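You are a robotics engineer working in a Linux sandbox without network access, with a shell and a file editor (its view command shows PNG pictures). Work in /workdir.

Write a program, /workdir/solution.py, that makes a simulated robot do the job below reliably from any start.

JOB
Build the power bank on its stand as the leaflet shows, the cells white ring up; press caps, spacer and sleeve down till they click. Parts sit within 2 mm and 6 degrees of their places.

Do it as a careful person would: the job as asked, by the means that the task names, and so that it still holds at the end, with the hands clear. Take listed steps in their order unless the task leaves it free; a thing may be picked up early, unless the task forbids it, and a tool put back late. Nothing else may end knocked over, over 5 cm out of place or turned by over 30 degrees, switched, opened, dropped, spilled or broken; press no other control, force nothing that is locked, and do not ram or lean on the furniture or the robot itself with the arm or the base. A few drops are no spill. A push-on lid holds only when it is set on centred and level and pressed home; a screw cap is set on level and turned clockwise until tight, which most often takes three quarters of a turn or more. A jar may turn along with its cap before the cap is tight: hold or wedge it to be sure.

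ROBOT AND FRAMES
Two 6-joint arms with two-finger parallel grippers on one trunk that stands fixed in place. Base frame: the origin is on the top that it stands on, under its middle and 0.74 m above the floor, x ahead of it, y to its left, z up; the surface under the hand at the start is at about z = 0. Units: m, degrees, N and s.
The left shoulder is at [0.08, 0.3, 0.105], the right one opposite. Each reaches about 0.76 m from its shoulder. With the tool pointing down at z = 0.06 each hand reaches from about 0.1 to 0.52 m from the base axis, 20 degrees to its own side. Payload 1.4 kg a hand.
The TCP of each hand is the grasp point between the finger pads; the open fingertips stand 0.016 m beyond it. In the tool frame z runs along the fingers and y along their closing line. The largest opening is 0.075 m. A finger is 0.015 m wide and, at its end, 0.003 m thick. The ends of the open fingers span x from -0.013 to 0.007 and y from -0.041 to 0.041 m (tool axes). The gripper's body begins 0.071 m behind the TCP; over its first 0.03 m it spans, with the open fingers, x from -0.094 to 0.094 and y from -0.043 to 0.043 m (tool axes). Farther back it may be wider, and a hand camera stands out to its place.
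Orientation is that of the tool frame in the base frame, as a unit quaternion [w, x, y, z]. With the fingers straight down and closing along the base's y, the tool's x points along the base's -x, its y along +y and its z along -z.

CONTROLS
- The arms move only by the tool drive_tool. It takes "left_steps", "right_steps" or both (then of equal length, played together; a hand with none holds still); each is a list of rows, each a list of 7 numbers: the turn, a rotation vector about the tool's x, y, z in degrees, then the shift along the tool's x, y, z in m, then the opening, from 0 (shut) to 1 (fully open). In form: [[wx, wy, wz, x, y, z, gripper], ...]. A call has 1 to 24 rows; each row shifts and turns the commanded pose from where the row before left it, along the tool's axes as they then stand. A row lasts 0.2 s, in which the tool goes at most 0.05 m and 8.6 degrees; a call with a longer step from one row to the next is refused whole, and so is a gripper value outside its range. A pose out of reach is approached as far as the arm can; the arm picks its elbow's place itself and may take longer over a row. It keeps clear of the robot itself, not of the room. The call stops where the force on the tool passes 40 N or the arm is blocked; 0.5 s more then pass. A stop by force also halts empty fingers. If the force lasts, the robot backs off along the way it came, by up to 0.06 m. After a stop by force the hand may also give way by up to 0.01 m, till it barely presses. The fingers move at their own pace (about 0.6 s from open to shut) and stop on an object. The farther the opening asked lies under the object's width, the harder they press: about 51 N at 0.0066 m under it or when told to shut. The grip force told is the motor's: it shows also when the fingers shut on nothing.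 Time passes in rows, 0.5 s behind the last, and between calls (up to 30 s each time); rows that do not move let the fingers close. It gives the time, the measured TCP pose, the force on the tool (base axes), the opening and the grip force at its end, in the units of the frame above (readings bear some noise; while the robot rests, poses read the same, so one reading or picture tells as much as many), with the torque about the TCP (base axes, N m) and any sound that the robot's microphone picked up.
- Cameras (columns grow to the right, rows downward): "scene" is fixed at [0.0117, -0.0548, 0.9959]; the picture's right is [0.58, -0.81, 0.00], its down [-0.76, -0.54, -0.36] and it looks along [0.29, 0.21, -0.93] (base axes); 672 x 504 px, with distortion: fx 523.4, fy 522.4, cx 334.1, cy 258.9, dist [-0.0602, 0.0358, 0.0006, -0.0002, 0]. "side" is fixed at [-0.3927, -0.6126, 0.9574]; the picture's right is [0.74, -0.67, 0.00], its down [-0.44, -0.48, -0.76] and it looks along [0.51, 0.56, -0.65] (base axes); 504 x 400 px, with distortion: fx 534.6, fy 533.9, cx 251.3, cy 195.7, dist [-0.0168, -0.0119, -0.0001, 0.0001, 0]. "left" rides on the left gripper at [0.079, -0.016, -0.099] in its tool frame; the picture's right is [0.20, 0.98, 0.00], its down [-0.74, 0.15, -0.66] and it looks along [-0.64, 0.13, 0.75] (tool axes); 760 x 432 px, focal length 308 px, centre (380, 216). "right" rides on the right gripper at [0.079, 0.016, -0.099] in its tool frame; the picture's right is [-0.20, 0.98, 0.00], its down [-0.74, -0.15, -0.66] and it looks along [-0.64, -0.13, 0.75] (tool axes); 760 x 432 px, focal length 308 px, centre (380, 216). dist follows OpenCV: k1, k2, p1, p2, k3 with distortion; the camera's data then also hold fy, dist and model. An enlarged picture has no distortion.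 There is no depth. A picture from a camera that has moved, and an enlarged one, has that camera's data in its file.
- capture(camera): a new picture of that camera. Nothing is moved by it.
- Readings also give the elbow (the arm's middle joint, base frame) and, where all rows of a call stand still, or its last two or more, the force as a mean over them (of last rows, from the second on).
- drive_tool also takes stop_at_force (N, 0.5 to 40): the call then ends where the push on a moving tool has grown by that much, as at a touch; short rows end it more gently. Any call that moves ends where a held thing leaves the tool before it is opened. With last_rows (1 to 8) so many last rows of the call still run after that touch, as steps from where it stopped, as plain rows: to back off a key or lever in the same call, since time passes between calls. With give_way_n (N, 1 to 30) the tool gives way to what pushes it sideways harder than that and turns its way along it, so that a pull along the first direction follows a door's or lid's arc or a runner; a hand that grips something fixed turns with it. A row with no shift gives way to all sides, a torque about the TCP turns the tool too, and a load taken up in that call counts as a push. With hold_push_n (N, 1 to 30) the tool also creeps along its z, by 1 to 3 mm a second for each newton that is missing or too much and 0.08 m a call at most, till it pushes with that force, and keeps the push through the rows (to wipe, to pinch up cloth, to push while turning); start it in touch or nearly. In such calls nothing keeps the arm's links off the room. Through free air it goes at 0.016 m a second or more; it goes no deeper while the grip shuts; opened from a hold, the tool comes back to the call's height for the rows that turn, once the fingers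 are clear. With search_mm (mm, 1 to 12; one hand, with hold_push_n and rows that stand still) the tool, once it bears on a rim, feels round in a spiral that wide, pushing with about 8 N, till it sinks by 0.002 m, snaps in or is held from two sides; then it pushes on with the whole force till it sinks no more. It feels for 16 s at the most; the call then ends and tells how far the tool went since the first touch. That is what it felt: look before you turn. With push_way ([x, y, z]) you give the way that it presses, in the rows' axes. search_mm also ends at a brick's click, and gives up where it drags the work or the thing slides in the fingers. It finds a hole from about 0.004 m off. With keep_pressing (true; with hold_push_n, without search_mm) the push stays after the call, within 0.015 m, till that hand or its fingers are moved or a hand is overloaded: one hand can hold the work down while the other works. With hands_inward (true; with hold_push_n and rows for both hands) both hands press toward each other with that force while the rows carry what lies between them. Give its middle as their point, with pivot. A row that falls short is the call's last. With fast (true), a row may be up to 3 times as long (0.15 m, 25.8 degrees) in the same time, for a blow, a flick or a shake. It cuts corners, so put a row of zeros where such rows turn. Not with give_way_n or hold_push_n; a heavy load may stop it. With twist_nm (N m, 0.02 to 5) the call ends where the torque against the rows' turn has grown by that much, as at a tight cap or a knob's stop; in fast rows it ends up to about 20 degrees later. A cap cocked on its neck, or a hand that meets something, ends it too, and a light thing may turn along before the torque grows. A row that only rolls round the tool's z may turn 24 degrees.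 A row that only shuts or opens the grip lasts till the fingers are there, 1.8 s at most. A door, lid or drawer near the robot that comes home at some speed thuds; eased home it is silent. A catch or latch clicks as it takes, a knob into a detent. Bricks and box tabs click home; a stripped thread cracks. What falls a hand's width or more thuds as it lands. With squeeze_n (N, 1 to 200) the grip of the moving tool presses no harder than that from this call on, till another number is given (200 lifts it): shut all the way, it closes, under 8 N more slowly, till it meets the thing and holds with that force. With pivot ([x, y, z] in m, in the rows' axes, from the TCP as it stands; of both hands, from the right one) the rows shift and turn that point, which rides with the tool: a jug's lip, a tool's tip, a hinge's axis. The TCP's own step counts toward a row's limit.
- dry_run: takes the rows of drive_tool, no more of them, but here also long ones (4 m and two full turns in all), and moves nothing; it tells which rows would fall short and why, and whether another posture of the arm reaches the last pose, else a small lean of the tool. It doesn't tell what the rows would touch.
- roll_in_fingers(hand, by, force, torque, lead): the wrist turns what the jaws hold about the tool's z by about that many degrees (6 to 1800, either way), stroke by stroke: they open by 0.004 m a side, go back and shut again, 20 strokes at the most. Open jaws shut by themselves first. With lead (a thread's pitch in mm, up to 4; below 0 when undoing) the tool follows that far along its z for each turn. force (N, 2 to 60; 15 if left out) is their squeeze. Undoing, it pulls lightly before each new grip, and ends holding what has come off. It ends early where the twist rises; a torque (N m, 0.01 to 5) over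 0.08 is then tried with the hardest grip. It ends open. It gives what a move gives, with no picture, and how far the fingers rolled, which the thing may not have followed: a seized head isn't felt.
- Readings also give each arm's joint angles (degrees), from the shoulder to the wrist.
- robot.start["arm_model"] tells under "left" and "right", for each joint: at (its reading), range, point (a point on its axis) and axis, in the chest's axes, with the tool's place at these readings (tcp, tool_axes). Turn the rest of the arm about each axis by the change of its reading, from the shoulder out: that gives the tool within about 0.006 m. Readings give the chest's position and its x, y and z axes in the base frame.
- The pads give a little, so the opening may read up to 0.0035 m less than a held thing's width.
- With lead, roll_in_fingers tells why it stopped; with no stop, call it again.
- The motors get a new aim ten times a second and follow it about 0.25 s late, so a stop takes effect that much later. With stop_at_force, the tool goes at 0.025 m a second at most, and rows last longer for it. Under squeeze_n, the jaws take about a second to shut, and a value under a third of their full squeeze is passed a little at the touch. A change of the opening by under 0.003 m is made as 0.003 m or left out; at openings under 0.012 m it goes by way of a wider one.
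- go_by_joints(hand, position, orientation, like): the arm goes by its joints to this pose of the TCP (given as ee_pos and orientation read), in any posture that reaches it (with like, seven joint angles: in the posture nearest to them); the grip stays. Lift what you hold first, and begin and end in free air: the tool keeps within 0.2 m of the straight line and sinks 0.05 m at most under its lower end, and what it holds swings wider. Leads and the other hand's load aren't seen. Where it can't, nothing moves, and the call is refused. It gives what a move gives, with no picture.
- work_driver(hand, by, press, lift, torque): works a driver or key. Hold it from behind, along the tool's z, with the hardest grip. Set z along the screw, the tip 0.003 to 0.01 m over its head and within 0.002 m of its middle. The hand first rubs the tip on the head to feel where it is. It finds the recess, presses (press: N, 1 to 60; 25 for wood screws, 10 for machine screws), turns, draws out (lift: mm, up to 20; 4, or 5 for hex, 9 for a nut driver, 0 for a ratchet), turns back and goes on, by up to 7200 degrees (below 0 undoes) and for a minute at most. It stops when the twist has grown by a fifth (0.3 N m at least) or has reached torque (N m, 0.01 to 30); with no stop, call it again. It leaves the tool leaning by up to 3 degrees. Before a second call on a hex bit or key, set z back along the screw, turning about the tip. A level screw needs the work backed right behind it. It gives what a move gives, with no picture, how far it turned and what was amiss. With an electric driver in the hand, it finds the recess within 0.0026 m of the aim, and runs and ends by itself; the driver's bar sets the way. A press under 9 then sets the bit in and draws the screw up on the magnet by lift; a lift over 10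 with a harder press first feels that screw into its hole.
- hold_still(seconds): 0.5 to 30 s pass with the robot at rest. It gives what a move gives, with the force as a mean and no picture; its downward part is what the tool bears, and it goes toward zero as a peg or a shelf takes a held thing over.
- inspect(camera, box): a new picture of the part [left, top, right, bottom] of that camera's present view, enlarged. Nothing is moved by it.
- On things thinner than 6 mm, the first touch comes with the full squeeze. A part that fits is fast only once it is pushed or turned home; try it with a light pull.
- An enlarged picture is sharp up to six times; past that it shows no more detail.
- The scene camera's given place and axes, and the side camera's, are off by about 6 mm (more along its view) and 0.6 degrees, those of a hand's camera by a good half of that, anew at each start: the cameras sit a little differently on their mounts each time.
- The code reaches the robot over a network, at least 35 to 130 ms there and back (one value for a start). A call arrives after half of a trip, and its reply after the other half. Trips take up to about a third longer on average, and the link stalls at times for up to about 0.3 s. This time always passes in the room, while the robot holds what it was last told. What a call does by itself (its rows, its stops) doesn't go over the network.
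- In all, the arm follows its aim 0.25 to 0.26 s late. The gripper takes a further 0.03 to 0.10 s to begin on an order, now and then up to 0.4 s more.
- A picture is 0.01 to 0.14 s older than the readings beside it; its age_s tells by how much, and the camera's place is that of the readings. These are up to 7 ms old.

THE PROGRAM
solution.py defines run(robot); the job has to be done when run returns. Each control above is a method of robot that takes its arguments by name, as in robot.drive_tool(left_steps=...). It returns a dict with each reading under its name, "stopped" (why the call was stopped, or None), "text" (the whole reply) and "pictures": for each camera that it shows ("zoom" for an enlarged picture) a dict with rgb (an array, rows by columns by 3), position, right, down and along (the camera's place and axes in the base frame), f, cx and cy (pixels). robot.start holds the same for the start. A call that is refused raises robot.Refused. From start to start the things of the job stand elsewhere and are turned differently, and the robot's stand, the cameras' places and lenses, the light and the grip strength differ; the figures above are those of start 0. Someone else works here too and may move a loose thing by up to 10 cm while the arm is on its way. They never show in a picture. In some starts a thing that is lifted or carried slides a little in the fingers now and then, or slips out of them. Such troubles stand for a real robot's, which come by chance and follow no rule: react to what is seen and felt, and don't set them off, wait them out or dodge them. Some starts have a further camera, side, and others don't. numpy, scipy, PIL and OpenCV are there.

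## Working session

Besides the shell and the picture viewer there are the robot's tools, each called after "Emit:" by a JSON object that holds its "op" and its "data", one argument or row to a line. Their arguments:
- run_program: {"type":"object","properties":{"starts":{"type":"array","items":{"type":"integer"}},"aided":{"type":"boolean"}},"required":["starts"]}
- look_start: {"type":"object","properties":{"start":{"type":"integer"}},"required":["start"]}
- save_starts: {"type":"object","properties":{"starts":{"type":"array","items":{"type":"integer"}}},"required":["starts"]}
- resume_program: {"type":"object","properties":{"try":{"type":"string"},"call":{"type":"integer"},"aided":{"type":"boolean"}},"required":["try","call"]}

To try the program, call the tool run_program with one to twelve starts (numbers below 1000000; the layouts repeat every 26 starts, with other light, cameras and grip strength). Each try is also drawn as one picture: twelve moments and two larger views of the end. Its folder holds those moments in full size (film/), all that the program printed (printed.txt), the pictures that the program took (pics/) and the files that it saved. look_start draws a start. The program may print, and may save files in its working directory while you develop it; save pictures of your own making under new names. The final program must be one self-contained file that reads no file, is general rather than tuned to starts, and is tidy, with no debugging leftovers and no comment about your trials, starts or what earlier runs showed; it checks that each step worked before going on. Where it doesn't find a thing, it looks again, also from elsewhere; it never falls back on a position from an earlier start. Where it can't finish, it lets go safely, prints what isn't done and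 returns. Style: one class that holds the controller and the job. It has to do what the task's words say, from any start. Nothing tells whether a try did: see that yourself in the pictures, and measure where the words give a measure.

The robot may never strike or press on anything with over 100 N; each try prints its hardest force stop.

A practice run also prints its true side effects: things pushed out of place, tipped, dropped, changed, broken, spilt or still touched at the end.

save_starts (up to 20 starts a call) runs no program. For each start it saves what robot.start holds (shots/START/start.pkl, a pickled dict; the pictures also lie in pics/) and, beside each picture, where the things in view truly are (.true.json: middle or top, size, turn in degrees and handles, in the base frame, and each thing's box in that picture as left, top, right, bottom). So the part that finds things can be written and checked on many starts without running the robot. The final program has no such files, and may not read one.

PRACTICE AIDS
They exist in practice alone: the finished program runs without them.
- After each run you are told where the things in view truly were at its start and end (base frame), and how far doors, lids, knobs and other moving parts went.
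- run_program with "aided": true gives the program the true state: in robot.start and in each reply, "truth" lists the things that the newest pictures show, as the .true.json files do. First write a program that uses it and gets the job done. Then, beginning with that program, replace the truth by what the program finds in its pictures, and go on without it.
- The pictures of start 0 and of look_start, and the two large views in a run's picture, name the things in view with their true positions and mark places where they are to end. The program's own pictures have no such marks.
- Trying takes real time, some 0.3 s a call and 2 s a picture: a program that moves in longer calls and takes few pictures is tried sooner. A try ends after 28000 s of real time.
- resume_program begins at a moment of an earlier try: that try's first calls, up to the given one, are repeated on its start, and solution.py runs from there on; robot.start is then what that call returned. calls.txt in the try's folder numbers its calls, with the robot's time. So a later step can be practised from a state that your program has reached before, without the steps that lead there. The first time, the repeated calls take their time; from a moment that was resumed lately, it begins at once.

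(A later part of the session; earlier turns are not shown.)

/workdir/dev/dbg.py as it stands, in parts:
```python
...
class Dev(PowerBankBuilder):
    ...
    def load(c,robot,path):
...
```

```bash
cd /workdir; cat src/i_handle.py; cat dev/sol_full.py; cat dev/dbg.py
```

```text
    # ------------------------------------------------------------ handling

    def look(self, hand, things, zoom=True):
        view = self.photograph(hand.camera, things if zoom else ())
        return [self.observe(view, thing) for thing in things]

    def feel(self, view, thing, least, *slips):
        """Observes a held thing that may have slid in the fingers, by so many times the usual slip."""
        return self.observe(view, thing, least, [finger_spread(thing.pose, SLIP * k ** 2) for k in slips])

    def regard(self, hand, X, asides):
        """Takes the held thing to the pose X, or so far aside of it, and looks how it sits in the fingers."""
        thing = hand.held
        postures = [self.posture(hand, shift(z=abs(aside) / 4) @ X @ shift(y=aside) @ inv(thing.pose)) for aside in asides]
        for q in sorted(postures, key=lambda q: excess(0.012 - self.clearance(hand, q), 0.004) + np.abs(q - hand.read).sum()):
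            self.travel(hand, q)
            if self.feel(self.photograph(hand.camera, [thing]), thing, 0.68, 0.4, 1.5):
                return
            if self.feel(self.photograph(hand.camera), thing, 0.75, 2.5):
                return
        raise Trouble(f'the {thing.kind} sits badly in the fingers')

    def watch(self, hand):
        """Looks at the held thing close to its place, where the dark foot cap is lost in its own shadow."""
        thing, guides = hand.held, self.guides(hand.held)
        view = self.photograph(hand.camera, [thing] + guides[:1])
        if thing.kind != 'foot cap':
            self.feel(view, thing, 0.7, 0.05, 1)
        return [self.observe(view, guide) for guide in guides]

    def lose(self, hand):
        """Notes that the held thing has fallen, and where."""
        thing, hand.held = hand.held, None
        self.note('LOST', thing, self.pose(thing)[:3, 3])
        thing.pose, thing.fallen = None, True

    def unsure(self, thing, across, up, tilt, spin):
        """Widens the estimate of a thing at rest: mm and degrees in the base's axes."""
        X = self.pose(thing)
        self.loosen(thing, level_spread(X, across, across, up, tilt, tilt, 0.01 if thing.kind == 'cell' and X[2, 2] > 0.7 else spin))

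    def rise(self, hand, height):
        self.glide(hand, shift(z=height) @ self.pose(hand), 0.04)

    def hover(self, hand, thing, grip, height):
        """Takes the hand to a height over its grip, and makes sure that the thing is still there."""
        self.attempt = (hand.name, self.pose(thing) @ grip)
        self.park(self.mate(hand))
        self.travel(hand, self.posture(hand, shift(z=height + min(2 * self.doubt(hand, thing), 0.03)) @ self.pose(thing) @ grip))
        if self.doubt(hand, hand.camera) > 0.003:
            self.study_fingers(hand)
        self.unsure(thing, 3, 0.3, 0.2, 3)
        view = self.photograph(hand.camera)
        if not self.observe(view, thing, 0.6, (STILL, level_spread(self.pose(thing), 8, 8, 5, 0.5, 0.5, 3))):
            thing.pose = self.attempt = None
            self.search([view])
            raise Trouble(f'the {thing.kind} is not where it was')

    def centre(self, hand, thing, above, within):
        """Brings the open fingers to a pose over the thing, evenly on both sides of it."""
        self.move(hand, [self.posture(hand, above())], 0.3)
        self.look(hand, [thing])
        for _ in range(3):
            if abs(offset(above(), self.pose(hand))[1]) < within:
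                break
            self.approach(hand, self.posture(hand, above()))

    def pick(self, hand, thing, grip, skew):
        part, width, askew, entry = thing.part, span(thing.shape, grip), abs(skew[1, 2]), grip @ skew
        depth = depth_of(self.pose(thing), thing.shape, entry) + askew * 0.015
        widths = np.minimum(width + np.array([0.03, 0.024, 0.019, 0.014]), 0.03 if askew else 0.075)
        q = np.array([self.posture(hand, shift(z=z) @ self.pose(thing) @ entry) for z in (0, 0.015, 0.03)])
        near = [thing] + self.built() * (thing.parent is self.stand)
        hand.opening = max(widths, key=lambda w: min(self.clearance(hand, q, near, w).min(), 0.005) + 0.05 * w)
        self.hover(hand, thing, entry, min(depth, 0.04) + 0.03)
        self.centre(hand, thing, lambda: shift(z=depth + 0.012) @ self.pose(thing) @ entry, 0.2 * (hand.opening - width))
        self.lower(hand, shift(z=askew * hand.opening / 2) @ self.pose(thing) @ entry, (0.7 if part.thin else 2.5) * MM)
        if askew:
            self.glide(hand, shift(z=-0.003) @ self.pose(thing) @ entry, 0.012, scatter=None)
        self.grip(hand, 0, squeeze_n=part.squeeze)
        self.note('width', thing, self.width(hand))
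        if abs(self.width(hand) - width + 1 * MM) > 3 * MM:
            self.grip(hand, self.width(hand) + 0.012)
            self.rise(hand, depth + 0.02)
            raise Trouble(f'the {thing.kind} was not gripped well')
        X = inv(nudge(grip, offset(entry, self.relative(thing, hand)[0]) * [1, 0, 1, 0, 1, 0]))
        thing.home = None if thing.parent is self.stand or askew else self.pose(thing)
        self.restart(thing, hand, X, finger_spread(X, spread(1, 0.3, 1 + 3 * askew, 1 + 15 * askew, 1.5 + 10 * askew, 0.5)))
        hand.held = thing
        self.rise(hand, 0.025)

    def release(self, hand, parent, gap=0.007):
        """Opens the fingers and draws them up till they are clear of the thing."""
        thing, hand.held = hand.held, None
        depth = depth_of(self.pose(thing), thing.shape, inv(thing.pose))
        self.attach(thing, parent)
        self.grip(hand, self.width(hand) + gap)
        self.rise(hand, depth + 0.02)
        return thing

    def put_down(self, hand, spot):
        thing = hand.held
        self.attempt = (hand.name, spot @ inv(thing.pose))
        self.travel(hand, self.posture(hand, shift(z=0.025) @ spot @ inv(thing.pose)))
        self.feel(self.photograph(hand.camera, [thing]), thing, 0.68, 0.4, 1.5)
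        self.glide(hand, shift(z=0.008) @ spot @ inv(thing.pose))
        self.glide(hand, shift(z=-0.005) @ spot @ inv(thing.pose), 0.012, scatter=None)
        X = self.pose(thing)
        self.release(hand, None, 0.012)
        self.settle(hand, thing, shift(*(X - spot)[:2, 3]) @ spot)

    def settle(self, hand, thing, X):
        """Looks where a thing that was let go at the pose X has come to rest."""
        self.restart(thing, None, X, STILL)
        self.unsure(thing, 5, 0.4, 0.3, 3)
        if not self.look(hand, [thing], zoom=False)[0]:
            thing.pose, thing.fallen = None, True
            raise Trouble(f'the {thing.kind} is not where it was set down')

    def relabel(self, thing, T):
        """Gives the thing other axes in which it has the same shape."""
        self.redefine(thing, thing.parent, thing.pose @ T, adjoint(inv(T)) @ np.eye(len(self.cov))[thing.slot])

    # ------------------------------------------------------------ the lying sleeve

    def hook(self, hand, sleeve, end, dip, pinch):
        """Tips up that end of the lying sleeve with one finger, and pinches its wall."""
        hand.opening = BITE * np.tan(DIPS[dip]) + 0.012
        self.hover(hand, sleeve, end @ BEFORE[dip, pinch], 0.03)
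        self.centre(hand, sleeve, lambda: self.pose(sleeve) @ end @ BEFORE[dip, pinch], 0.002)
        X = self.pose(sleeve) @ end
        self.glide(hand, X @ HOOKED[dip, pinch], 0.015)
        self.note('hooked', offset(X @ HOOKED[dip, pinch], self.pose(hand)))
        self.follow(hand, [self.posture(hand, X @ hooking(DIPS[dip], share) @ PINCHES[pinch]) for share in eased(16)], None)
        self.grip(hand, 0, squeeze_n=sleeve.part.squeeze)
        self.note('width', sleeve, self.width(hand))
        self.restart(sleeve, hand, inv(end @ RIM @ PINCHES[pinch]), spread(2, 0.5, 3, 2, 3, 1))
        hand.held, sleeve.home = sleeve, None
        self.rise(hand, 0.02)
        if not self.feel(self.photograph(hand.camera), sleeve, 0.6, 0, 1):
            self.grip(hand, hand.opening + 0.03)
            self.lose(hand)
            raise Trouble('the sleeve was not caught')

    def lay_down(self, hand, spot, end, dip, pinch):
        """Sets the far edge of the pinched sleeve on the table and lowers it about that edge."""
        sleeve, X = hand.held, spot @ end
        self.travel(hand, self.posture(hand, shift(z=0.02) @ X @ TIPPED[dip, pinch]))
        self.glide(hand, shift(z=-0.002) @ X @ TIPPED[dip, pinch], 0.02, scatter=None)
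        hand.held = None
        self.restart(sleeve, None, spot, STILL)
        self.grip(hand, BITE * np.tan(DIPS[dip]) + 0.012)
        self.follow(hand, [self.posture(hand, X @ hooking(DIPS[dip], share) @ PINCHES[pinch]) for share in 1 - eased(16)], None)
        self.glide(hand, X @ BEFORE[dip, pinch])
        self.rise(hand, 0.03)
        self.settle(hand, sleeve, spot)

    def stand_up(self, sleeve):
        """Sets the lying sleeve upright. Where its top end is hard to get at, it is first laid down the other way round."""
        for hand in self.hands:
            self.park(hand)
        self.read_label(self.photograph(self.scene, [sleeve]), sleeve)
        costs = np.array([self.hook_costs(sleeve, self.pose(sleeve) @ end) + extra for end, extra in zip(ENDS, (0, 12))])
        other_end, h, dip, pinch = np.unravel_index(costs.argmin(), costs.shape)
        self.note('HOOK', other_end, h, dip, pinch, costs.min() / 1000, costs[1 - other_end].min() / 1000)
        hand = self.hands[h]
        self.hook(hand, sleeve, ENDS[other_end], dip, pinch)
        if other_end:
            spot, dip = self.turning_spot(hand, pinch)
            self.lay_down(hand, spot, ENDS[1], dip, pinch)
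        else:
            self.put_down(hand, self.resting_spot(hand))

    # ------------------------------------------------------------ fitting

    def guides(self, thing):
        """The built parts that show the thing's place: of the cells, the two that are nearest to it."""
        cells = sorted(self.built('cell'), key=lambda t: np.linalg.norm(self.relative(t, thing)[0][:2, 3]))
        return [t for kind in thing.part.guides for t in (cells[:2] if kind == 'cell' else self.built(kind)) if t is not thing]

    def place_of(self, thing, seat, height=0.0):
        """The thing's pose at a height over its seat, going by where the part that takes it really sits."""
        base = self.built(thing.part.guides[0])[0]
        origin, stand = self.pose(base) @ inv(base.seat), self.pose(self.stand)
        axes = stand @ turn(EZ, yaw_of(inv(stand) @ origin)) @ seat
        return frame(axes[:3, :3], apply(origin, seat[:3, 3] + EZ * thing.part.lead)) @ shift(z=height - thing.part.lead)

    def misfit(self, thing, seat):
        """How far the thing is off its seat: sideways at its worse end, in height, and in tilt."""
        miss = offset(self.place_of(thing, seat), self.pose(thing))
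        self.note('misfit', thing, miss)
        return sideways(miss, thing.shape), miss[2], np.linalg.norm(miss[3:5])

    def crossing(self, hand, entry, q):
        """The posture, and the held thing's miss, when the shoulder alone lowers it from q to its entry."""
        q = q.copy()
        for _ in range(3):
            X = forward(hand.base, np.array([q, q + [0, 1e-4, 0, 0, 0, 0]]) + hand.error.sum(0))
            z = (inv(entry) @ X @ hand.held.pose)[:, 2, 3]
            q[1] -= z[0] * 1e-4 / (z[1] - z[0])
        return q, offset(entry, forward(hand.base, q + hand.error.sum(0)) @ hand.held.pose)

    def align(self, hand, seat):
        """Sets all joints but the shoulder for the entry, so that the last descent needs that joint alone.
        Each round turns just the joints whose own scatter is less than the miss that they mend."""
        thing = hand.held
        weights = np.array([1, 1, 0, 0.03, 0.03, lever(thing.shape)]) / MM
        goal = self.posture(hand, self.place_of(thing, seat, thing.part.lead) @ inv(thing.pose))
        goal[1] -= 0.008 / self.reach(hand)
        for attempt in range(12):
            self.approach(hand, goal)
            self.watch(hand)
            entry = self.place_of(thing, seat, thing.part.lead)
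            posture, miss = self.crossing(hand, entry, hand.read)
            self.note('align', thing, miss, sideways(miss, thing.shape))
            if sideways(miss, thing.shape) < (0.7 + 0.05 * attempt) * MM and np.linalg.norm(miss[3:5]) < 1.3 * DEG:
                break
            rates = np.array([self.crossing(hand, entry, hand.read + 1e-3 * e)[1] - miss for e in np.eye(6)]).T / 1e-3
            goal = hand.read + best_turns(rates * weights[:, None], miss * weights)
            gap = (self.crossing(hand, entry, goal)[0][1] - goal[1]) * self.reach(hand)
            if not 0.0055 < gap < 0.013:
                goal[1] += (gap - 0.008) / self.reach(hand)
        return posture[1]

    def push(self, hand):
        return self.reading[hand.name + '_contact_force'][2]

    def sink(self, hand, seat, shoulder):
        """Lowers the held thing by the shoulder, past the given angle, till it is in or bears on something."""
        part, shoulder_only = hand.held.part, np.eye(6)[1]
        self.follow(hand, hand.read + np.outer(eased(8), shoulder_only * (shoulder - hand.read[1] + part.sink / self.reach(hand))), None)
        for _ in range(8):
            inside = self.misfit(hand.held, seat)[1] < part.lead - part.sink + 0.5 * MM
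            if inside or self.push(hand) > (8 if part.sink > 2 * MM else 3):
                break
            self.send(hand, [hand.aim + shoulder_only * 0.003 / self.reach(hand)])

    def insert(self, hand, seat):
        """Brings the held thing down onto its seat; lifts it again where it lands on a rim."""
        thing, part = hand.held, hand.held.part
        self.attempt = (hand.name, self.place_of(thing, seat) @ inv(thing.pose))
        for _ in range(3):
            self.regard(hand, self.place_of(thing, seat, part.lead + 0.02), (0.065, -0.065))
            view = self.photograph(hand.camera)
            if not any([self.observe(view, guide, 0.6, (STILL, SHOVE) if guide is self.stand else (STILL,)) for guide in self.guides(thing)]):
                raise Trouble('the stand is not in sight')
            self.sink(hand, seat, self.align(hand, seat))
            self.watch(hand)
            aside, height, _ = self.misfit(thing, seat)
            if aside < 1.6 * MM if part.sink <= 2 * MM else aside < 3.5 * MM and height < part.lead - part.sink / 2:
                if part.lead > 0.01:
                    self.glide(hand, self.place_of(thing, seat, -0.004) @ inv(thing.pose), 0.015, scatter=None)
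                return
            self.rise(hand, max(part.lead - height, 0) + 0.015)
        raise Trouble(f'the {thing.kind} does not go in')

    def press(self, hand):
        """Sends the command on down past what the tool bears on, till it clicks or pushes hard enough."""
        X, clicks = forward(hand.base, hand.aim), self.clicks
        step = np.clip(0.07 * self.reach(hand) ** 2, 0.004, 0.012)
        self.unsure(self.stand, 1, 0, 0, 0.5)
        try:
            for depth in np.arange(1, 15) * step:
                self.send(hand, [inverse(hand.base, shift(z=-depth) @ X)] * 2)
                self.note('press', depth, self.push(hand) / 1000, self.pose(hand)[2, 3])
                if self.clicks > clicks or self.push(hand) > 32:
                    break
            self.send(hand, [inverse(hand.base, shift(z=-d) @ X) for d in np.linspace(depth, 0, 4)[1:]])
        except Trouble:
            if 'force' not in str(self.reading['stopped']):
                raise

    def tap(self, hand, thing, grip, along):
        """Presses a cap home with the fingertips, so far along it from its middle."""
        height, gap = np.multiply(thing.part.press, MM)
        corners = apply(grip, [(6 * MM, 0, TIP), (-5 * MM, 0, TIP)])
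        touch = shift(*(EZ * height - corners[corners[:, 2].argmin()]) * (np.abs(grip[:3, 2]) > 0.1) + EX * along) @ grip
        self.grip(hand, gap, squeeze_n=20)
        self.glide(hand, shift(z=0.012) @ self.pose(thing) @ touch)
        self.look(hand, self.guides(thing)[:1] + [thing] * (thing.kind != 'foot cap'))
        self.lower(hand, shift(z=0.002) @ self.pose(thing) @ touch, 0.01)
        self.glide(hand, shift(z=-0.004) @ self.pose(thing) @ touch, 0.012, scatter=None)
        self.press(hand)
        self.rise(hand, 0.03)
        self.grip(hand, 0.045)

    def check(self, hand, thing, seat):
        """Looks whether the thing, let go, is on its seat. The foot cap doesn't show in the stand's dark pocket."""
        self.restart(thing, self.stand, inv(self.pose(self.stand)) @ self.place_of(thing, seat, 1 * MM), STILL)
        self.unsure(thing, 1.5, 2.5, 2, 1.5)
        if thing.kind == 'foot cap':
            return self.look(hand, [self.stand])[0]
        view = self.photograph(hand.camera, self.guides(thing) + [thing])
        for guide in self.guides(thing):
            self.observe(view, guide)
        if not self.observe(view, thing, 0.6, (STILL, spread(5, 5, 5, 6, 5, 0.01 if thing.kind == 'cell' else 5))):
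            thing.pose, thing.fallen = None, True
            raise Trouble(f'the {thing.kind} is not where it was let go')
        aside, height, tilt = self.misfit(thing, seat)
        return aside < 2.5 * MM and height < 3 * MM and tilt < 4 * DEG

    def fit(self, hand, seat):
        """Fits the held thing. A part that snaps in is home when it has clicked, any other when it is seen to be."""
        thing, part, clicks, grip = hand.held, hand.held.part, self.clicks, inv(hand.held.pose)
        self.insert(hand, seat)
        if part.press == 'held' and self.clicks == clicks:
            self.press(hand)
        self.release(hand, self.stand)
        home = self.clicks > clicks or self.check(hand, thing, seat)
        if part.press:
            for along in (0, 0.3, -0.3) * (home and part.press != 'held'):
                if self.clicks == clicks:
                    self.tap(hand, thing, grip, along * (thing.shape.high[0] - 0.006))
            home = self.clicks > clicks
        self.note('fitted', thing, home, self.clicks - clicks)
        if not home:
            raise Trouble(f'the {thing.kind} is not home')
        thing.seat = seat
        if part.press:
            self.restart(thing, self.stand, seat, spread(0.3, 0.3, 0.3, 0.3, 0.2, 0.3))
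        else:
            self.expect(self.stand, thing, seat, 0.6, 0.6, 0.6, 1, 0.5, 0.7)

    # ------------------------------------------------------------ the job

    def loose(self, part):
        """The loose parts of a kind; where none is known, it is looked for from ever other places."""
        for bearings in LOOKOUTS:
            if things := [t for t in self.found(part.kind) if t.seat is None]:
                return things
            self.look_around(bearings)
        raise Trouble(f'no {part.kind} is in sight')

    def fetch(self, part):
        """Gets a loose part of this kind into a hand that can fit it; gives the hand and the seat."""
        things = self.loose(part)
        for _ in range(6):
            if part.kind == 'sleeve' and self.pose(things[0])[2, 2] < 0.7:
                self.stand_up(things[0])
                continue
            leg = min((self.plan(t) for t in things), key=lambda leg: leg.cost)
            self.note('plan', leg)
            things = [leg.thing]
            self.relabel(leg.thing, leg.turn)
            self.pick(leg.hand, leg.thing, leg.grip, leg.skew)
            if leg.spot is None:
                return leg.hand, leg.seat
            self.put_down(leg.hand, leg.spot)
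        raise Trouble(f'the {part.kind} cannot be brought to the stand')

    def look_around(self, bearings):
        for hand, bearing in zip(self.hands, bearings):
            self.park(hand, bearing)
        self.search([self.kept(self.photograph(hand.camera)) for hand in self.hands] + [self.overview()])

    def recover(self):
        """After a trouble: draws back, sets down what is held and looks for what is missing."""
        self.failures += [self.attempt] * bool(self.attempt)
        self.attempt = None
        for hand in self.hands:
            if hand.held and self.width(hand) < min(hand.held.part.width - 5 * MM, 0.004) and hand.held.home is not None:
                self.lose(hand)
            if self.clearance(hand, hand.read) < 0:
                self.rise(hand, 0.03)
            if hand.held:
                self.put_down(hand, self.resting_spot(hand) if hand.held.home is None else hand.held.home)
        if any(t.pose is None and t.part.seats for t in self.things):
            self.look_around(LOOKOUTS[0])

    def install(self, part):
        for attempt in range(8):
            try:
                if attempt:
                    self.recover()
                return self.fit(*self.fetch(part))
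            except (Trouble, self.robot.Refused) as trouble:
                print(f'{part.kind}: {trouble}')
                self.note('TROUBLE', str(trouble))
        raise Trouble(f'the {part.kind} could not be fitted')

    def build(self):
        for part in PARTS.values():
            while len(self.built(part.kind)) < len(part.seats):
                self.install(part)
                self.note('done', part)
        for hand in self.hands:
            self.park(hand)

    def note(self, *what):
        pass
import sys; sys.path.insert(0,'/workdir/dev')
from dbg import *
def run(robot):
    b=Dev(robot); b.survey(); b.snap('survey')
    try: b.build()
    except Trouble as e: print(e)
from lib import *
import lib,os
U=np.array([MM]*3+[DEG]*3)
class Counter:
    def __init__(s,robot,n=0): s._r=robot; s.n=n; s.start=robot.start; s.Refused=robot.Refused; s.last=robot.start; s.truth={}
    def __getattr__(s,k):
        f=getattr(s._r,k)
        def g(**kw):
            s.n+=1; r=f(**kw)
            if r.get('truth'): s.seen=r['truth']
            if 'text' in r and k not in('inspect','capture'):
                t=[l for l in r['text'].split('\n') if not l.startswith(('left_','right_','chest','clock','truth','stops so far')) and 'allow a turn' not in l]
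                if any(t): LOG('   TEXT',' | '.join(t)[:300])
            return r
        return g
_log=[None]
def LOG(*a):
    if _log[0] is None: _log[0]=open('log.txt','w')
    print(*a,file=_log[0],flush=True)
def f2(a,n=2): return '['+' '.join(f'{x:.{n}f}' for x in np.ravel(a))+']'
class Dev(PowerBankBuilder):
    keep=True
    def __init__(s,robot):
        super().__init__(Counter(robot)); s.obs=[]
    def note(s,what,*a):
        n=s.robot.n
        if what in('observe','fingers','adopt'):
            view,thing,Z,fit,good=a
            LOG(n,what,thing.kind,getattr(view.camera,'name','kept'),'f%d'%view.f,'OK' if good else 'NO',*(['None'] if fit is None else ['m%.2f s%.2f'%(fit.match,fit.share),f2(offset(Z,fit.pose)/U,1)]))
            if s.keep and view.image.shape[0]<1000:
                if not hasattr(view,'id'):
                    view.id=len(glob.glob('view*.jpg')); cv2.imwrite('view%03d.jpg'%view.id,np.clip(view.image[...,::-1]*.8,0,255).astype(np.uint8),[1,96])
                with open('obs.pkl','ab') as f: pickle.dump(dict(n=n,id=view.id,f=view.f,centre=view.centre,kind=thing.kind,Z=Z,fit=fit,good=good,held=any(thing.parent is h for h in s.hands),built=getattr(thing,'seat',None) is not None,
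                    blockers=[(Y,next((k for k in MODELS if MODELS[k] is m),None) or m.bodies[0][0][0,1]*2-.00036,g) for Y,m,g in (s.blockers(view,thing,Z) if what!='fingers' else [])]),f)
        elif what=='route': LOG(n,'route',a[0].name,'%.1f'%(a[1]*1e3),f2(np.array(a[2])[:,:3]/DEG,0))
        elif what=='plan':
            l=a[0]; LOG(n,'PLAN',l.thing.kind,f2(s.pose(l.thing)[:3,3]*1e3,0),l.hand.name,'cross'*int(abs(l.grip[0,1])>.5)+' SKEW'*int(l.skew[1,2]!=0),'lean %.0f z %.0f cost %.1f'%(np.arctan2(l.grip[:3,2]@np.cross(l.grip[:3,1],EZ),-l.grip[2,2])/DEG,l.grip[2,3]*1e3,l.cost),'seat %.0f/%d'%(l.seat[0,3]*1e3,l.seat[0,0]) if l.spot is None else 'spot '+f2(l.spot[:3,3]*1e3,0))
        elif what=='misfit': LOG(n,what,a[0].kind,f2(a[1]/U,1),'F',f2([s.push(h) for h in s.hands if h.held],1))
        elif what=='done': s.tell(a[0].kind); s.snap('%s%d'%(a[0].kind.replace(' ',''),len(s.built(a[0].kind))))
        else: LOG(n,what,*[x.kind if hasattr(x,'kind') else f2(x/U) if np.shape(x)==(6,) else f2(x*1e3,0) if np.shape(x)==(3,) else '%.2f'%(x*1e3) if isinstance(x,float) else x for x in a])
    def follow(s,hand,goals,scatter=2.,**o):
        r0=hand.read
        try: super().follow(hand,goals,scatter,**o)
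        finally: LOG(s.robot.n,'   mv',hand.name[0],len(goals),'t%.0f'%s.reading['clock'],'d',f2((goals[-1]-r0)/DEG,1),'miss',f2((hand.read-goals[-1])/DEG),'F',f2(s.reading[hand.name+'_contact_force'],1))
    def send(s,hand,aims,**o):
        r0,a0=hand.read,hand.aim
        try: super().send(hand,aims,**o)
        finally:
            if s.keep:
                with open('moves.pkl','ab') as f: pickle.dump(dict(n=s.robot.n,hand=hand.name,r0=r0,a0=a0,aims=np.array(aims),r1=hand.read,held=hand.held and hand.held.kind,F=s.reading[hand.name+'_contact_force'],T=s.reading[hand.name+'_torque'],who=[sys._getframe(k).f_code.co_name for k in (1,2,3,4)],stop=s.reading['stopped'],sag=hand.sag,fr=hand.friction,t=s.reading['clock']),f)
    def search(s,views):
        if not isinstance(s.robot,Record):
            s.views=[Record(**{**{k:x for k,x in v.__dict__.items() if k not in('tints','coarse')},'image':cv2.imencode('.jpg',np.clip(v.image*.8,0,255).astype(np.uint8),[1,97,cv2.IMWRITE_JPEG_SAMPLING_FACTOR,cv2.IMWRITE_JPEG_SAMPLING_FACTOR_444])[1]}) for v in views]
            s.snap('search%d'%s.robot.n); s.views=None
        return super().search(views)
    def tell(s,*kinds):
        T=getattr(s.robot,'seen',None)
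        if not T: return
        st=[t for t in T if 'stand' in t['name']]
        if st: s.tstand=st[0]
        S=inv(flat(*s.tstand['centre'][:2],0,s.tstand['yaw']*DEG))
        for t in T:
            c=apply(S,t['centre'])
            if KIND.get(t['name']) in kinds and np.linalg.norm(c[:2])<.07: LOG('   TRUE',KIND[t['name']],f2(c*1e3,1),t['foot_top_z'],'yaw',(t['yaw']-s.tstand['yaw']+90)%180-90,'tilt',t.get('tilt'))
    def snap(s,tag):
        r=s.robot; s.robot=None; s.n=r.n; fl=s.field; s.field=None; rd=s.reading; s.reading={k:v for k,v in rd.items() if k!='pictures'}
        pickle.dump(s.__dict__,open(f'state_{tag}.pkl','wb')); s.robot=r; s.field=fl; s.reading=rd; LOG('SNAP',tag,r.n)
    @classmethod
    def load(c,robot,path):
        s=c.__new__(c); s.__dict__=pickle.load(open(path,'rb')); s.robot=Counter(robot,s.n) if robot else Record(n=0)
        for t in s.things:
            t.shape=MODELS[t.kind]; t.part=PARTS[t.kind]
            if not hasattr(t,'seat'): t.seat=np.eye(4) if t.kind=='stand' else None if not t.built else min((x@F for x in t.part.seats for F in FLIPS),key=lambda X:np.abs(X-t.pose).sum())
        if not any(t.kind=='holder' for t in s.things): s.things.insert(7,s.new_node('holder',None,None,np.eye(6),shape=MODELS['holder'],part=PARTS['holder'],seat=None,fallen=False))
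        s.__dict__.setdefault('clicks',0); s.__dict__.setdefault('failures',[]); s.__dict__.setdefault('attempt',None); s.__dict__.setdefault('cards',np.zeros(COLUMNS.shape[:2],bool))
        for t in s.things: t.__dict__.setdefault('fallen',False)
        for h in s.hands:
            h.__dict__.setdefault('anchored',True)
            if not hasattr(h,'lag_cov'): h.lag_cov=np.tile(np.diag([0.3 * DEG, 0.15 * DEG]) ** 2, (6, 1, 1))
        for v in getattr(s,'views',None) or []: v.image=cv2.imdecode(v.image,1).astype(np.float32)/.8
        if not robot: s.keep=False
        elif 'left_joint angles' in robot.start:
            old=s.reading; s.reading=robot.start
            d=max(np.abs(s.joints(h.name)-h.read).max()/DEG+100*abs(s.width(h)-old[h.name+'_width'])*5 for h in s.hands); LOG('LOAD diff %.2f'%d)
            assert d<2,'replay diverged %.1f'%d
            s.take_reading(robot.start)
        else: s.reading=dict(s.reading)
        return s
```

```bash
cd /workdir; grep -H "LOST" runs/*/log.txt | cut -c1-120; ls runs | tail -30; cat dev/lg.sh
```

```text
runs/034_start4/log.txt:53 LOST sleeve [471 23 31]
runs/035_start17/log.txt:51 LOST sleeve [476 -102 26]
runs/035_start4/log.txt:52 LOST sleeve [509 22 32]
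runs/035_start9/log.txt:51 LOST sleeve [431 29 97]
runs/039_start0/log.txt:156 LOST cell [386 130 25]
runs/039_start0/log.txt:533 LOST dust cap [152 124 125]
runs/039_start11/log.txt:90 LOST plate [305 25 46]
runs/039_start5/log.txt:224 LOST cell [283 157 166]
runs/039_start5/log.txt:288 LOST cell [306 313 26]
runs/039_start5/log.txt:382 LOST cell [334 375 71]
029_start3
029_start7
030_start21
031_start21
032_start10
032_start21
032_start3
032_start7
033_start10
033_start21
033_start3
033_start7
034_start1
034_start17
034_start4
034_start9
035_start1
035_start17
035_start4
035_start9
036_start17
036_start4
036_start5
036_start9
037_start17
038_start5
039_start0
039_start11
039_start14
039_start5
#!/bin/bash
# lg.sh run [from] [to] : condensed log
awk -v a=${2:-0} -v b=${3:-99999} '{if($1+0>0)n=$1} n>=a&&n<=b' runs/$1/log.txt | grep -vE " (kept|scene) f|TEXT stops so far: [0-9]*, the hardest at [0-9]* N$" | grep -vE "${X:-   mv|allow a|route|observe|lowered|adopt|fingers}" | cut -c1-${W:-130}
```

```bash
cd /workdir; for d in runs/02[2-9]* runs/03*; do n=$(grep -c " width " $d/log.txt 2>/dev/null); l=$(grep -c "TEXT.*left the tool" $d/log.txt 2>/dev/null); echo -n "$(basename $d):$n/$l "; done; echo; grep -h "TEXT.*left the tool" runs/*/log.txt | cut -c1-250 | head; ls runs/039_start11; head -c 1500 runs/039_start11/printed.txt; tail -3 runs/039_start11/calls.txt
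```

```text
022_start0:0/0 023_start0:1/0 024_start0:0/0 025_start0:0/0 026_start0:1/0 027_start0:5/1 028_start0:9/1 029_start10:1/0 029_start21:1/0 029_start3:1/0 029_start7:1/0 030_start21:/ 031_start21:0/0 032_start10:2/0 032_start21:1/0 032_start3:2/0 032_start7:2/0 033_start10:13/1 033_start21:14/0 033_start3:8/0 033_start7:15/0 034_start1:1/1 034_start17:0/0 034_start4:2/0 034_start9:0/1 035_start1:2/0 035_start17:1/0 035_start4:1/0 035_start9:1/0 036_start17:16/0 036_start4:16/0 036_start5:17/0 036_start9:18/0 037_start17:/ 038_start5:0/0 039_start0:21/2 039_start11:2/1 039_start14:16/0 039_start5:17/3 
   TEXT stopped in row 8 (left hand): the held thing left the tool; the commanded pose is now the measured one
   TEXT stopped in row 6 (left hand): the held thing left the tool; the commanded pose is now the measured one
   TEXT stops so far: 1, the hardest at 40 N | stopped in row 1 (left hand): the held thing left the tool; the commanded pose is now the measured one
   TEXT stopped in row 6 (right hand): the held thing left the tool; the commanded pose is now the measured one
   TEXT stopped in row 1 (right hand): the held thing left the tool; the commanded pose is now the measured one
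   TEXT stopped in row 6 (left hand): the held thing left the tool; the commanded pose is now the measured one
   TEXT heard: thud | stopped in row 17 (left hand): the held thing left the tool; the commanded pose is now the measured one
   TEXT stopped in row 10 (left hand): the held thing left the tool; the commanded pose is now the measured one
   TEXT heard: thud | stopped in row 17 (left hand): the held thing left the tool; the commanded pose is now the measured one
   TEXT stopped in row 6 (left hand): the held thing left the tool; the commanded pose is now the measured one
calls.txt
film
film.png
log.txt
moves.pkl
obs.pkl
pics
printed.txt
solution.py
state_footcap1.pkl
state_search105.pkl
state_search117.pkl
state_search131.pkl
state_search145.pkl
state_search158.pkl
state_search172.pkl
state_search186.pkl
state_search200.pkl
state_search213.pkl
state_search227.pkl
state_search241.pkl
state_search254.pkl
state_search268.pkl
state_search282.pkl
state_search296.pkl
state_search309.pkl
state_search323.pkl
state_search337.pkl
state_search350.pkl
state_search36.pkl
state_search364.pkl
state_search378.pkl
state_search392.pkl
state_search405.pkl
state_search419.pkl
state_search433.pkl
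state_search445.pkl
state_search459.pkl
state_search473.pkl
state_search487.pkl
state_search499.pkl
state_search512.pkl
state_search526.pkl
state_search539.pkl
state_search553.pkl
state_search567.pkl
state_search581.pkl
state_search594.pkl
state_search608.pkl
state_search622.pkl
state_search634.pkl
state_search648.pkl
state_search662.pkl
state_search676.pkl
state_search688.pkl
state_search701.pkl
state_search715.pkl
state_search728.pkl
state_search742.pkl
state_search756.pkl
state_survey.pkl
view000.jpg
view001.jpg
view002.jpg
view003.jpg
view004.jpg
view005.jpg
view006.jpg
view007.jpg
view008.jpg
view009.jpg
view010.jpg
view011.jpg
view012.jpg
view013.jpg
view014.jpg
view015.jpg
view016.jpg
view017.jpg
plate: the left arm was stopped: stopped in row 10 (left hand): the held thing left the tool; the commanded pose is now the measured one
plate: no plate is in sight
plate: no plate is in sight
plate: no plate is in sight
plate: no plate is in sight
plate: no plate is in sight
plate: no plate is in sight
plate: no plate is in sight
the plate could not be fitted
754 380.7 s inspect
755 380.7 s inspect
756 380.8 s inspect
```

```bash
cd /workdir; cat dev/mock.py dev/lib.py dev/ed.py dev/show.py; cat dev/mk.py dev/resurvey.py
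```

```text
from ana import *
import dbg
dbg._log[0]=open('/tmp/mock.log','w')
import inspect
exec(inspect.getsource(inverse).replace('def inverse','def inverse2').replace('0.98','0.9999'))
class Fake:
    Refused=KeyError
    def __init__(s,b):
        s.b=b; s.n=0; s.r=dict(b.reading); s.cmd={h.name:forward(h.base,h.aim) for h in b.hands}; s.q={h.name:h.read.copy() for h in b.hands}
    def go_by_joints(s,**kw): return dict(s.r,text='')
    def drive_tool(s,**kw):
        s.n+=1
        for h in BASES:
            rows=kw.get(h+'_steps',[]); assert len(rows)<=24
            for r in rows:
                assert np.linalg.norm(r[:3])<=8.6 and np.linalg.norm(r[3:6])<=.05 and 0<=r[6]<=1,r
                s.cmd[h]=nudge(s.cmd[h],np.r_[r[3:6],np.array(r[:3])*DEG]); c=inverse2(BASES[h],s.cmd[h])
                if not slack(c)>-1.5*DEG: LOG('OUT OF REACH',f2(c/DEG)); s.r['text']='out of reach'; s.cmd[h]=forward(BASES[h],s.q[h]); return dict(s.r)
                s.q[h]=np.clip(s.q[h],c-FRICTION,c+FRICTION); s.r['clock']+=.2
                s.r[h+'_width']=r[6]*.075 if r[6] else getattr(s.b,'expected',0)
            q=s.q[h]/DEG*SIGNS[h]+[0,0,90,0,90,0]; s.r[h+'_joint angles']=list(np.insert(q,2,0).round(1))
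        s.r['text']=''; s.r['stopped']=None; return dict(s.r)
class Mock(Dev):
    def photograph(s,camera,things=()): s.robot.n+=1; return Record(camera=camera)
    def read_label(s,v,t): pass
    def study_fingers(s,h): pass
    def press(s,hand): s.clicks+=1
    def observe(s,view,thing,least=.6,moves=None): s.expect(view.camera,thing,s.relative(view.camera,thing)[0],.2,.2,.2,.2,.2,.2); return True
    def carve(s,v): pass
    def pick(s,hand,thing,*a,**k): s.expected=span(thing.shape,a[0]); return super().pick(hand,thing,*a,**k)
    def snap(s,t): pass
def mock(path):
    b=Mock.load(None,path); b.robot=Fake(b); return b
import glob,pickle,time,sys
import linecache
_src=''.join(open(_f).read() for _f in sorted(glob.glob('/workdir/src/*.py'))); linecache.cache['ALL']=(len(_src),None,_src.splitlines(True),'ALL'); exec(compile(_src,'ALL','exec'))
np.set_printoptions(precision=3,suppress=True,linewidth=200)
from mont import mont
from tr import truth
KIND={'steel assembly stand':'stand','black foot cap':'foot cap','copper contact plate':'plate','white cell spacer':'spacer','purple round cell':'cell','red cell bridge':'bridge','green charger board':'board','blue metal sleeve':'sleeve','grey top cap':'top cap','orange dust cap':'dust cap'}
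def rpose(r,h):
    w,x,y,z=r[h+'_orientation']; return frame(Rotation.from_quat([x,y,z,w]).as_matrix(),r[h+'_ee_pos'])
def mkview(c,gain=None):
    g=table_gain(c['rgb']) if gain is None else gain
    if g is None: g=np.ones(3,np.float32)
    return Record(image=c['rgb'].astype(np.float32)*g.astype(np.float32),f=c['f'],centre=np.array([c['cx'],c['cy']])-.5,pose=camera_pose(c),gain=g)
def draw(v,items,k=1,gamma=1):
    im=(255*np.clip(v.image[...,::-1]/255,0,1)**gamma).astype(np.uint8)
    if k!=1: im=cv2.resize(im,None,fx=k,fy=k,interpolation=cv2.INTER_CUBIC)
    im=np.ascontiguousarray(im)
    for it in items:
        X,sh=it[:2]; P=outline(v,X,sh,4/k,it[2] if len(it)>2 else ())[0]
        for p in np.round((pixels(v,apply(X,P))+.5)*k-.5).astype(int): im[p[1],p[0]]=(0,255,255)
    return im
def cropat(v,X,im,half,k=1):
    c=pixels(v,X[:3,3])*k; return cv2.getRectSubPix(im,(2*half[0],2*half[1]),(float(round(c[0])),float(round(c[1]))))
def tpose(t):
    k=KIND[t['name']]; x,y,z=t['centre']
    if k=='sleeve' and t['foot_top_z'][1]-t['foot_top_z'][0]<.05:
        return flat(x,y,.0147,t['yaw']*DEG)@turn(EX,np.pi/2)@shift(z=-.043)
    return flat(x,y,t['foot_top_z'][0],t['yaw']*DEG)
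def sub(f,a,b):
    import glob
    f=glob.glob('/workdir/src/'+f+'*.py')[0]
    s=open(f).read(); assert s.count(a)==1,(f,a[:60],s.count(a)); open(f,'w').write(s.replace(a,b))
def between(f,a,z,b):
    """replace from the start of a up to (not including) z"""
    import glob
    f=glob.glob('/workdir/src/'+f+'*.py')[0]
    s=open(f).read(); assert s.count(a)==1,(f,a[:60],s.count(a)); i=s.index(a); j=s.index(z,i+1) if z else len(s); open(f,'w').write(s[:i]+b+s[j:])
from ana import *
def loadobs(run):
    O=[]
    with open(sorted(glob.glob(f'/workdir/runs/{run}*/obs.pkl'),key=len)[0] if '/' not in run else run+'/obs.pkl','rb') as f:
        while True:
            try: O.append(pickle.load(f))
            except EOFError: break
    d=os.path.dirname(f.name)
    for o in O: o['dir']=d
    return O
def oview(o): return Record(image=cv2.imread(o['dir']+'/view%03d.jpg'%o['id'])[...,::-1].astype(np.float32)/.8,f=o['f'],centre=o['centre'])
def oblock(o): return [(Y,MODELS[k] if isinstance(k,str) else jaws(k) if i==0 else MODELS['foot cap'],g) for i,(Y,k,g) in enumerate(o['blockers'])]
def show(run,ns,cols=2,k=1,gamma=.7,lines=True,out='/workdir/v/a.png',crop=None):
    O=loadobs(run); ims=[]
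    for n in ns:
        L=[o for o in O if o['n']==n and o['kind'] in MODELS]; v=oview(L[0]); L=[o for o in L if o['id']==L[0]['id']]
        im=draw(v,[],k,gamma)
        for o in L if lines else []:
            X=o['fit'].pose if o['fit'] else o['Z']; P=outline(v,X,MODELS[o['kind']],5/k,oblock(o))[0]
            for p in np.round((pixels(v,apply(X,P))+.5)*k-.5).astype(int): im[p[1],p[0]]=(0,255,255) if o['good'] else (0,0,255)
        if crop: im=im[int(crop[1]*k):int(crop[3]*k),int(crop[0]*k):int(crop[2]*k)]
        ims.append(im)
    mont(ims,cols,out,ns)
if __name__=='__main__':
    a=sys.argv; show(a[1],[int(x) for x in a[2].split(',')],**eval('dict(%s)'%(a[3] if len(a)>3 else '')))
"""mk.py RUN [from-part] : redo the survey from saved views with the present code, then mock the build"""
from mock import *
def resurvey(run):
    d='/workdir/runs/'+run; b=Dev.load(None,sorted(glob.glob(d+'/state_search*.pkl'),key=os.path.getmtime)[0]); V=b.views; b.search(V)
    for v in V: b.carve(v)
    b.views=None; b.__class__=Mock; b.robot=Fake(b); return b
def skip(b,upto):
    for p in PARTS.values():
        if p.kind==upto: break
        for t,seat in zip([t for t in b.things if t.kind==p.kind],p.seats): b.restart(t,b.stand,seat,spread(*[.3]*6)); t.seat=seat
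if __name__=='__main__':
    for run in sys.argv[2:]:
        LOG('==',run); b=resurvey(run); skip(b,sys.argv[1])
        try: b.install(PARTS[sys.argv[1]]) if sys.argv[1]=='sleeve' else b.build()
        except Trouble as e: print(e)
from mock import *
from show import *
for run in sys.argv[1:]:
    d='/workdir/runs/'+run; b=Dev.load(None,sorted(glob.glob(d+'/state_search*.pkl'),key=os.path.getmtime)[0]); V=b.views
    if '--' not in run and int(run[:3])<35:
      # apply the new priors as a pseudo measurement / drift
      for h in b.hands:
        H=np.eye(len(b.cov))[h.slot][:6]; b.update(H,np.diag(np.maximum(1/OFFSETS**2-1/(2*DEG)**2,0)),np.zeros(6))
    t0=time.time(); LOG('==',run); b.search(V); print('%.0fs'%(time.time()-t0),end=' '); compare(b,int(run.split('start')[1]))
    print('    ',*[f2(h.error[0]/DEG,1) for h in b.hands],'doubt',f2([b.doubt(v.camera,b.stand)*1e3 for v in V],1) if b.stand.pose is not None else '')
    if run[:3]=='034':
        M=[]
        with open(d+'/moves.pkl','rb') as f:
            while True:
                try: M.append(pickle.load(f))
                except EOFError: break
        o=[o for o in loadobs(d) if o['n']>39][0]; m=[m for m in M if m['n']<=o['n']][-1]; h=b.hands[m['hand']=='right']; h.read=m['r1']; t=b.found('sleeve')[0]
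        Z=b.relative(h.camera,t)[0]; f=fit_pose(oview(o),Z,t.shape,spread(12,12,12,3,3,3),oblock(o)[:1]); print('     first look',f.match,f2(offset(Z,f.pose)/U,1))
```

```bash
cd /workdir; cat dev/ana.py | head -40; python3 - <<'E'
import json
t=json.load(open('shots/0/pics/'+sorted(x for x in __import__('os').listdir('shots/0/pics') if 'scene.true' in x)[0]))
t=t if isinstance(t,list) else t.get('things',t)
for x in t[:30]: print({k:v for k,v in x.items() if k!='box'})
E
ls runs/039_start5/state_search* runs/039_start0/state_search* | xargs -n1 basename | tr '\n' ' '; du -sh runs; df -h . | tail -1
```

```text
from dbg import *
def compare(b,s,show=True):
    T=[t for t in truth(s%26) if t['name'] in KIND]; A=[];B=[];N=[]
    for t in b.found():
        X=b.pose(t); c=apply(X,(t.shape.low+t.shape.high)/2)
        C=[u for u in T if KIND[u['name']]==t.kind]
        if not C: continue
        u=min(C,key=lambda u:np.linalg.norm(c-u['centre'])); A.append(c);B.append(u['centre']);N.append((t.kind,((yaw_of(X)/DEG-u['yaw']+90)%180-90)*(t.kind!='cell')))
    A=np.array(A);B=np.array(B); ok=np.linalg.norm(A-B,axis=1)<.05
    a=A[:,0]+1j*A[:,1]; c=B[:,0]+1j*B[:,1]; r=np.sum((c[ok]-c[ok].mean())*np.conj(a[ok]-a[ok].mean())); r/=abs(r)
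    e=((a-a[ok].mean())*r+c[ok].mean()-c)*1e3
    print(s,'shift',f2((A-B)[ok].mean(0)*1e3,0),'rot %.1f'%(np.angle(r)/DEG),'rms %.1f'%np.sqrt(np.mean(abs(e[ok])**2)),'bad',[(n[0],round(abs(x)),round(n[1]+np.angle(r)/DEG*(n[0]!='cell'))) for n,x in zip(N,e) if abs(x)>4 or abs(n[1]+np.angle(r)/DEG*(n[0]!='cell'))>3],'missing',[t.kind for t in b.things if t.pose is None])
def hmap(b,k=2):
    F=distance_field(b.heights); h=(F<=0.001).sum(-1)
    im=cv2.applyColorMap(np.clip(h*12,0,255).astype(np.uint8),cv2.COLORMAP_JET); im[h==0]=0
    im=cv2.resize(im,None,fx=k,fy=k,interpolation=0)
    for t in b.found():
        p=(apply(b.pose(t),t.shape.corners)[:,:2]-BENCH[0])/GRID*k
        cv2.polylines(im,[cv2.convexHull(p[:,::-1].astype(np.int32))],True,(255,255,255),1)
    return im[::-1,::-1].copy()
{'name': 'steel assembly stand', 'centre': [0.276, 0.114, 0.009], 'size': [0.15, 0.08, 0.018], 'yaw': -171.0, 'tilt': 0, 'foot_top_z': [0.0, 0.018]}
{'name': 'copper contact plate', 'centre': [0.26, 0.334, 0.015], 'size': [0.105, 0.021, 0.003], 'yaw': -116.0, 'tilt': 0, 'foot_top_z': [0.013, 0.016]}
{'name': 'purple round cell', 'centre': [0.047, 0.105, 0.033], 'size': [0.018, 0.018, 0.065], 'yaw': 92.0, 'tilt': 0, 'foot_top_z': [0.0, 0.065]}
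{'name': 'purple round cell', 'centre': [0.416, -0.122, 0.033], 'size': [0.018, 0.018, 0.065], 'yaw': -12.0, 'tilt': 0, 'foot_top_z': [0.0, 0.065]}
{'name': 'purple round cell', 'centre': [0.447, 0.064, 0.033], 'size': [0.018, 0.018, 0.065], 'yaw': 91.0, 'tilt': 0, 'foot_top_z': [0.0, 0.065]}
{'name': 'purple round cell', 'centre': [0.386, 0.137, 0.033], 'size': [0.018, 0.018, 0.065], 'yaw': 151.0, 'tilt': 0, 'foot_top_z': [0.0, 0.065]}
{'name': 'purple round cell', 'centre': [0.454, 0.113, 0.033], 'size': [0.018, 0.018, 0.065], 'yaw': 128.0, 'tilt': 0, 'foot_top_z': [0.0, 0.065]}
{'name': 'red cell bridge', 'centre': [0.466, 0.3, 0.008], 'size': [0.11, 0.026, 0.015], 'yaw': -89.0, 'tilt': 0, 'foot_top_z': [0.0, 0.015]}
{'name': 'green charger board', 'centre': [0.361, 0.285, 0.018], 'size': [0.102, 0.019, 0.01], 'yaw': -116.0, 'tilt': 0, 'foot_top_z': [0.013, 0.023]}
{'name': 'black foot cap', 'centre': [0.21, 0.358, 0.018], 'size': [0.113, 0.029, 0.01], 'yaw': -116.0, 'tilt': 0, 'foot_top_z': [0.013, 0.023]}
{'name': 'white cell spacer', 'centre': [0.112, -0.001, 0.011], 'size': [0.106, 0.022, 0.022], 'yaw': -58.0, 'tilt': 0, 'foot_top_z': [0.0, 0.022]}
{'name': 'blue metal sleeve', 'centre': [0.455, -0.024, 0.043], 'size': [0.113, 0.029, 0.086], 'yaw': -94.0, 'tilt': 0, 'foot_top_z': [0.0, 0.086]}
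{'name': 'grey top cap', 'centre': [0.205, -0.016, 0.004], 'size': [0.113, 0.029, 0.007], 'yaw': -119.0, 'tilt': 0, 'foot_top_z': [0.0, 0.007]}
{'name': 'orange dust cap', 'centre': [0.258, -0.11, 0.005], 'size': [0.02, 0.012, 0.009], 'yaw': 24.0, 'tilt': 0, 'foot_top_z': [0.0, 0.009]}
{'name': 'orange dust cap', 'centre': [0.125, 0.169, 0.005], 'size': [0.02, 0.012, 0.009], 'yaw': -95.0, 'tilt': 0, 'foot_top_z': [0.0, 0.009]}
{'name': 'teal phone back', 'centre': [0.324, -0.39, 0.031], 'size': [0.058, 0.124, 0.008], 'yaw': -90.0, 'tilt': 0, 'foot_top_z': [0.027, 0.035]}
state_search171.pkl state_search36.pkl state_search405.pkl state_search547.pkl state_search744.pkl state_search759.pkl state_search771.pkl state_search784.pkl state_search788.pkl state_search239.pkl state_search304.pkl state_search36.pkl state_search397.pkl state_search401.pkl 3.8G	runs
/dev/vda        252G  5.5G   76G   7% /
```

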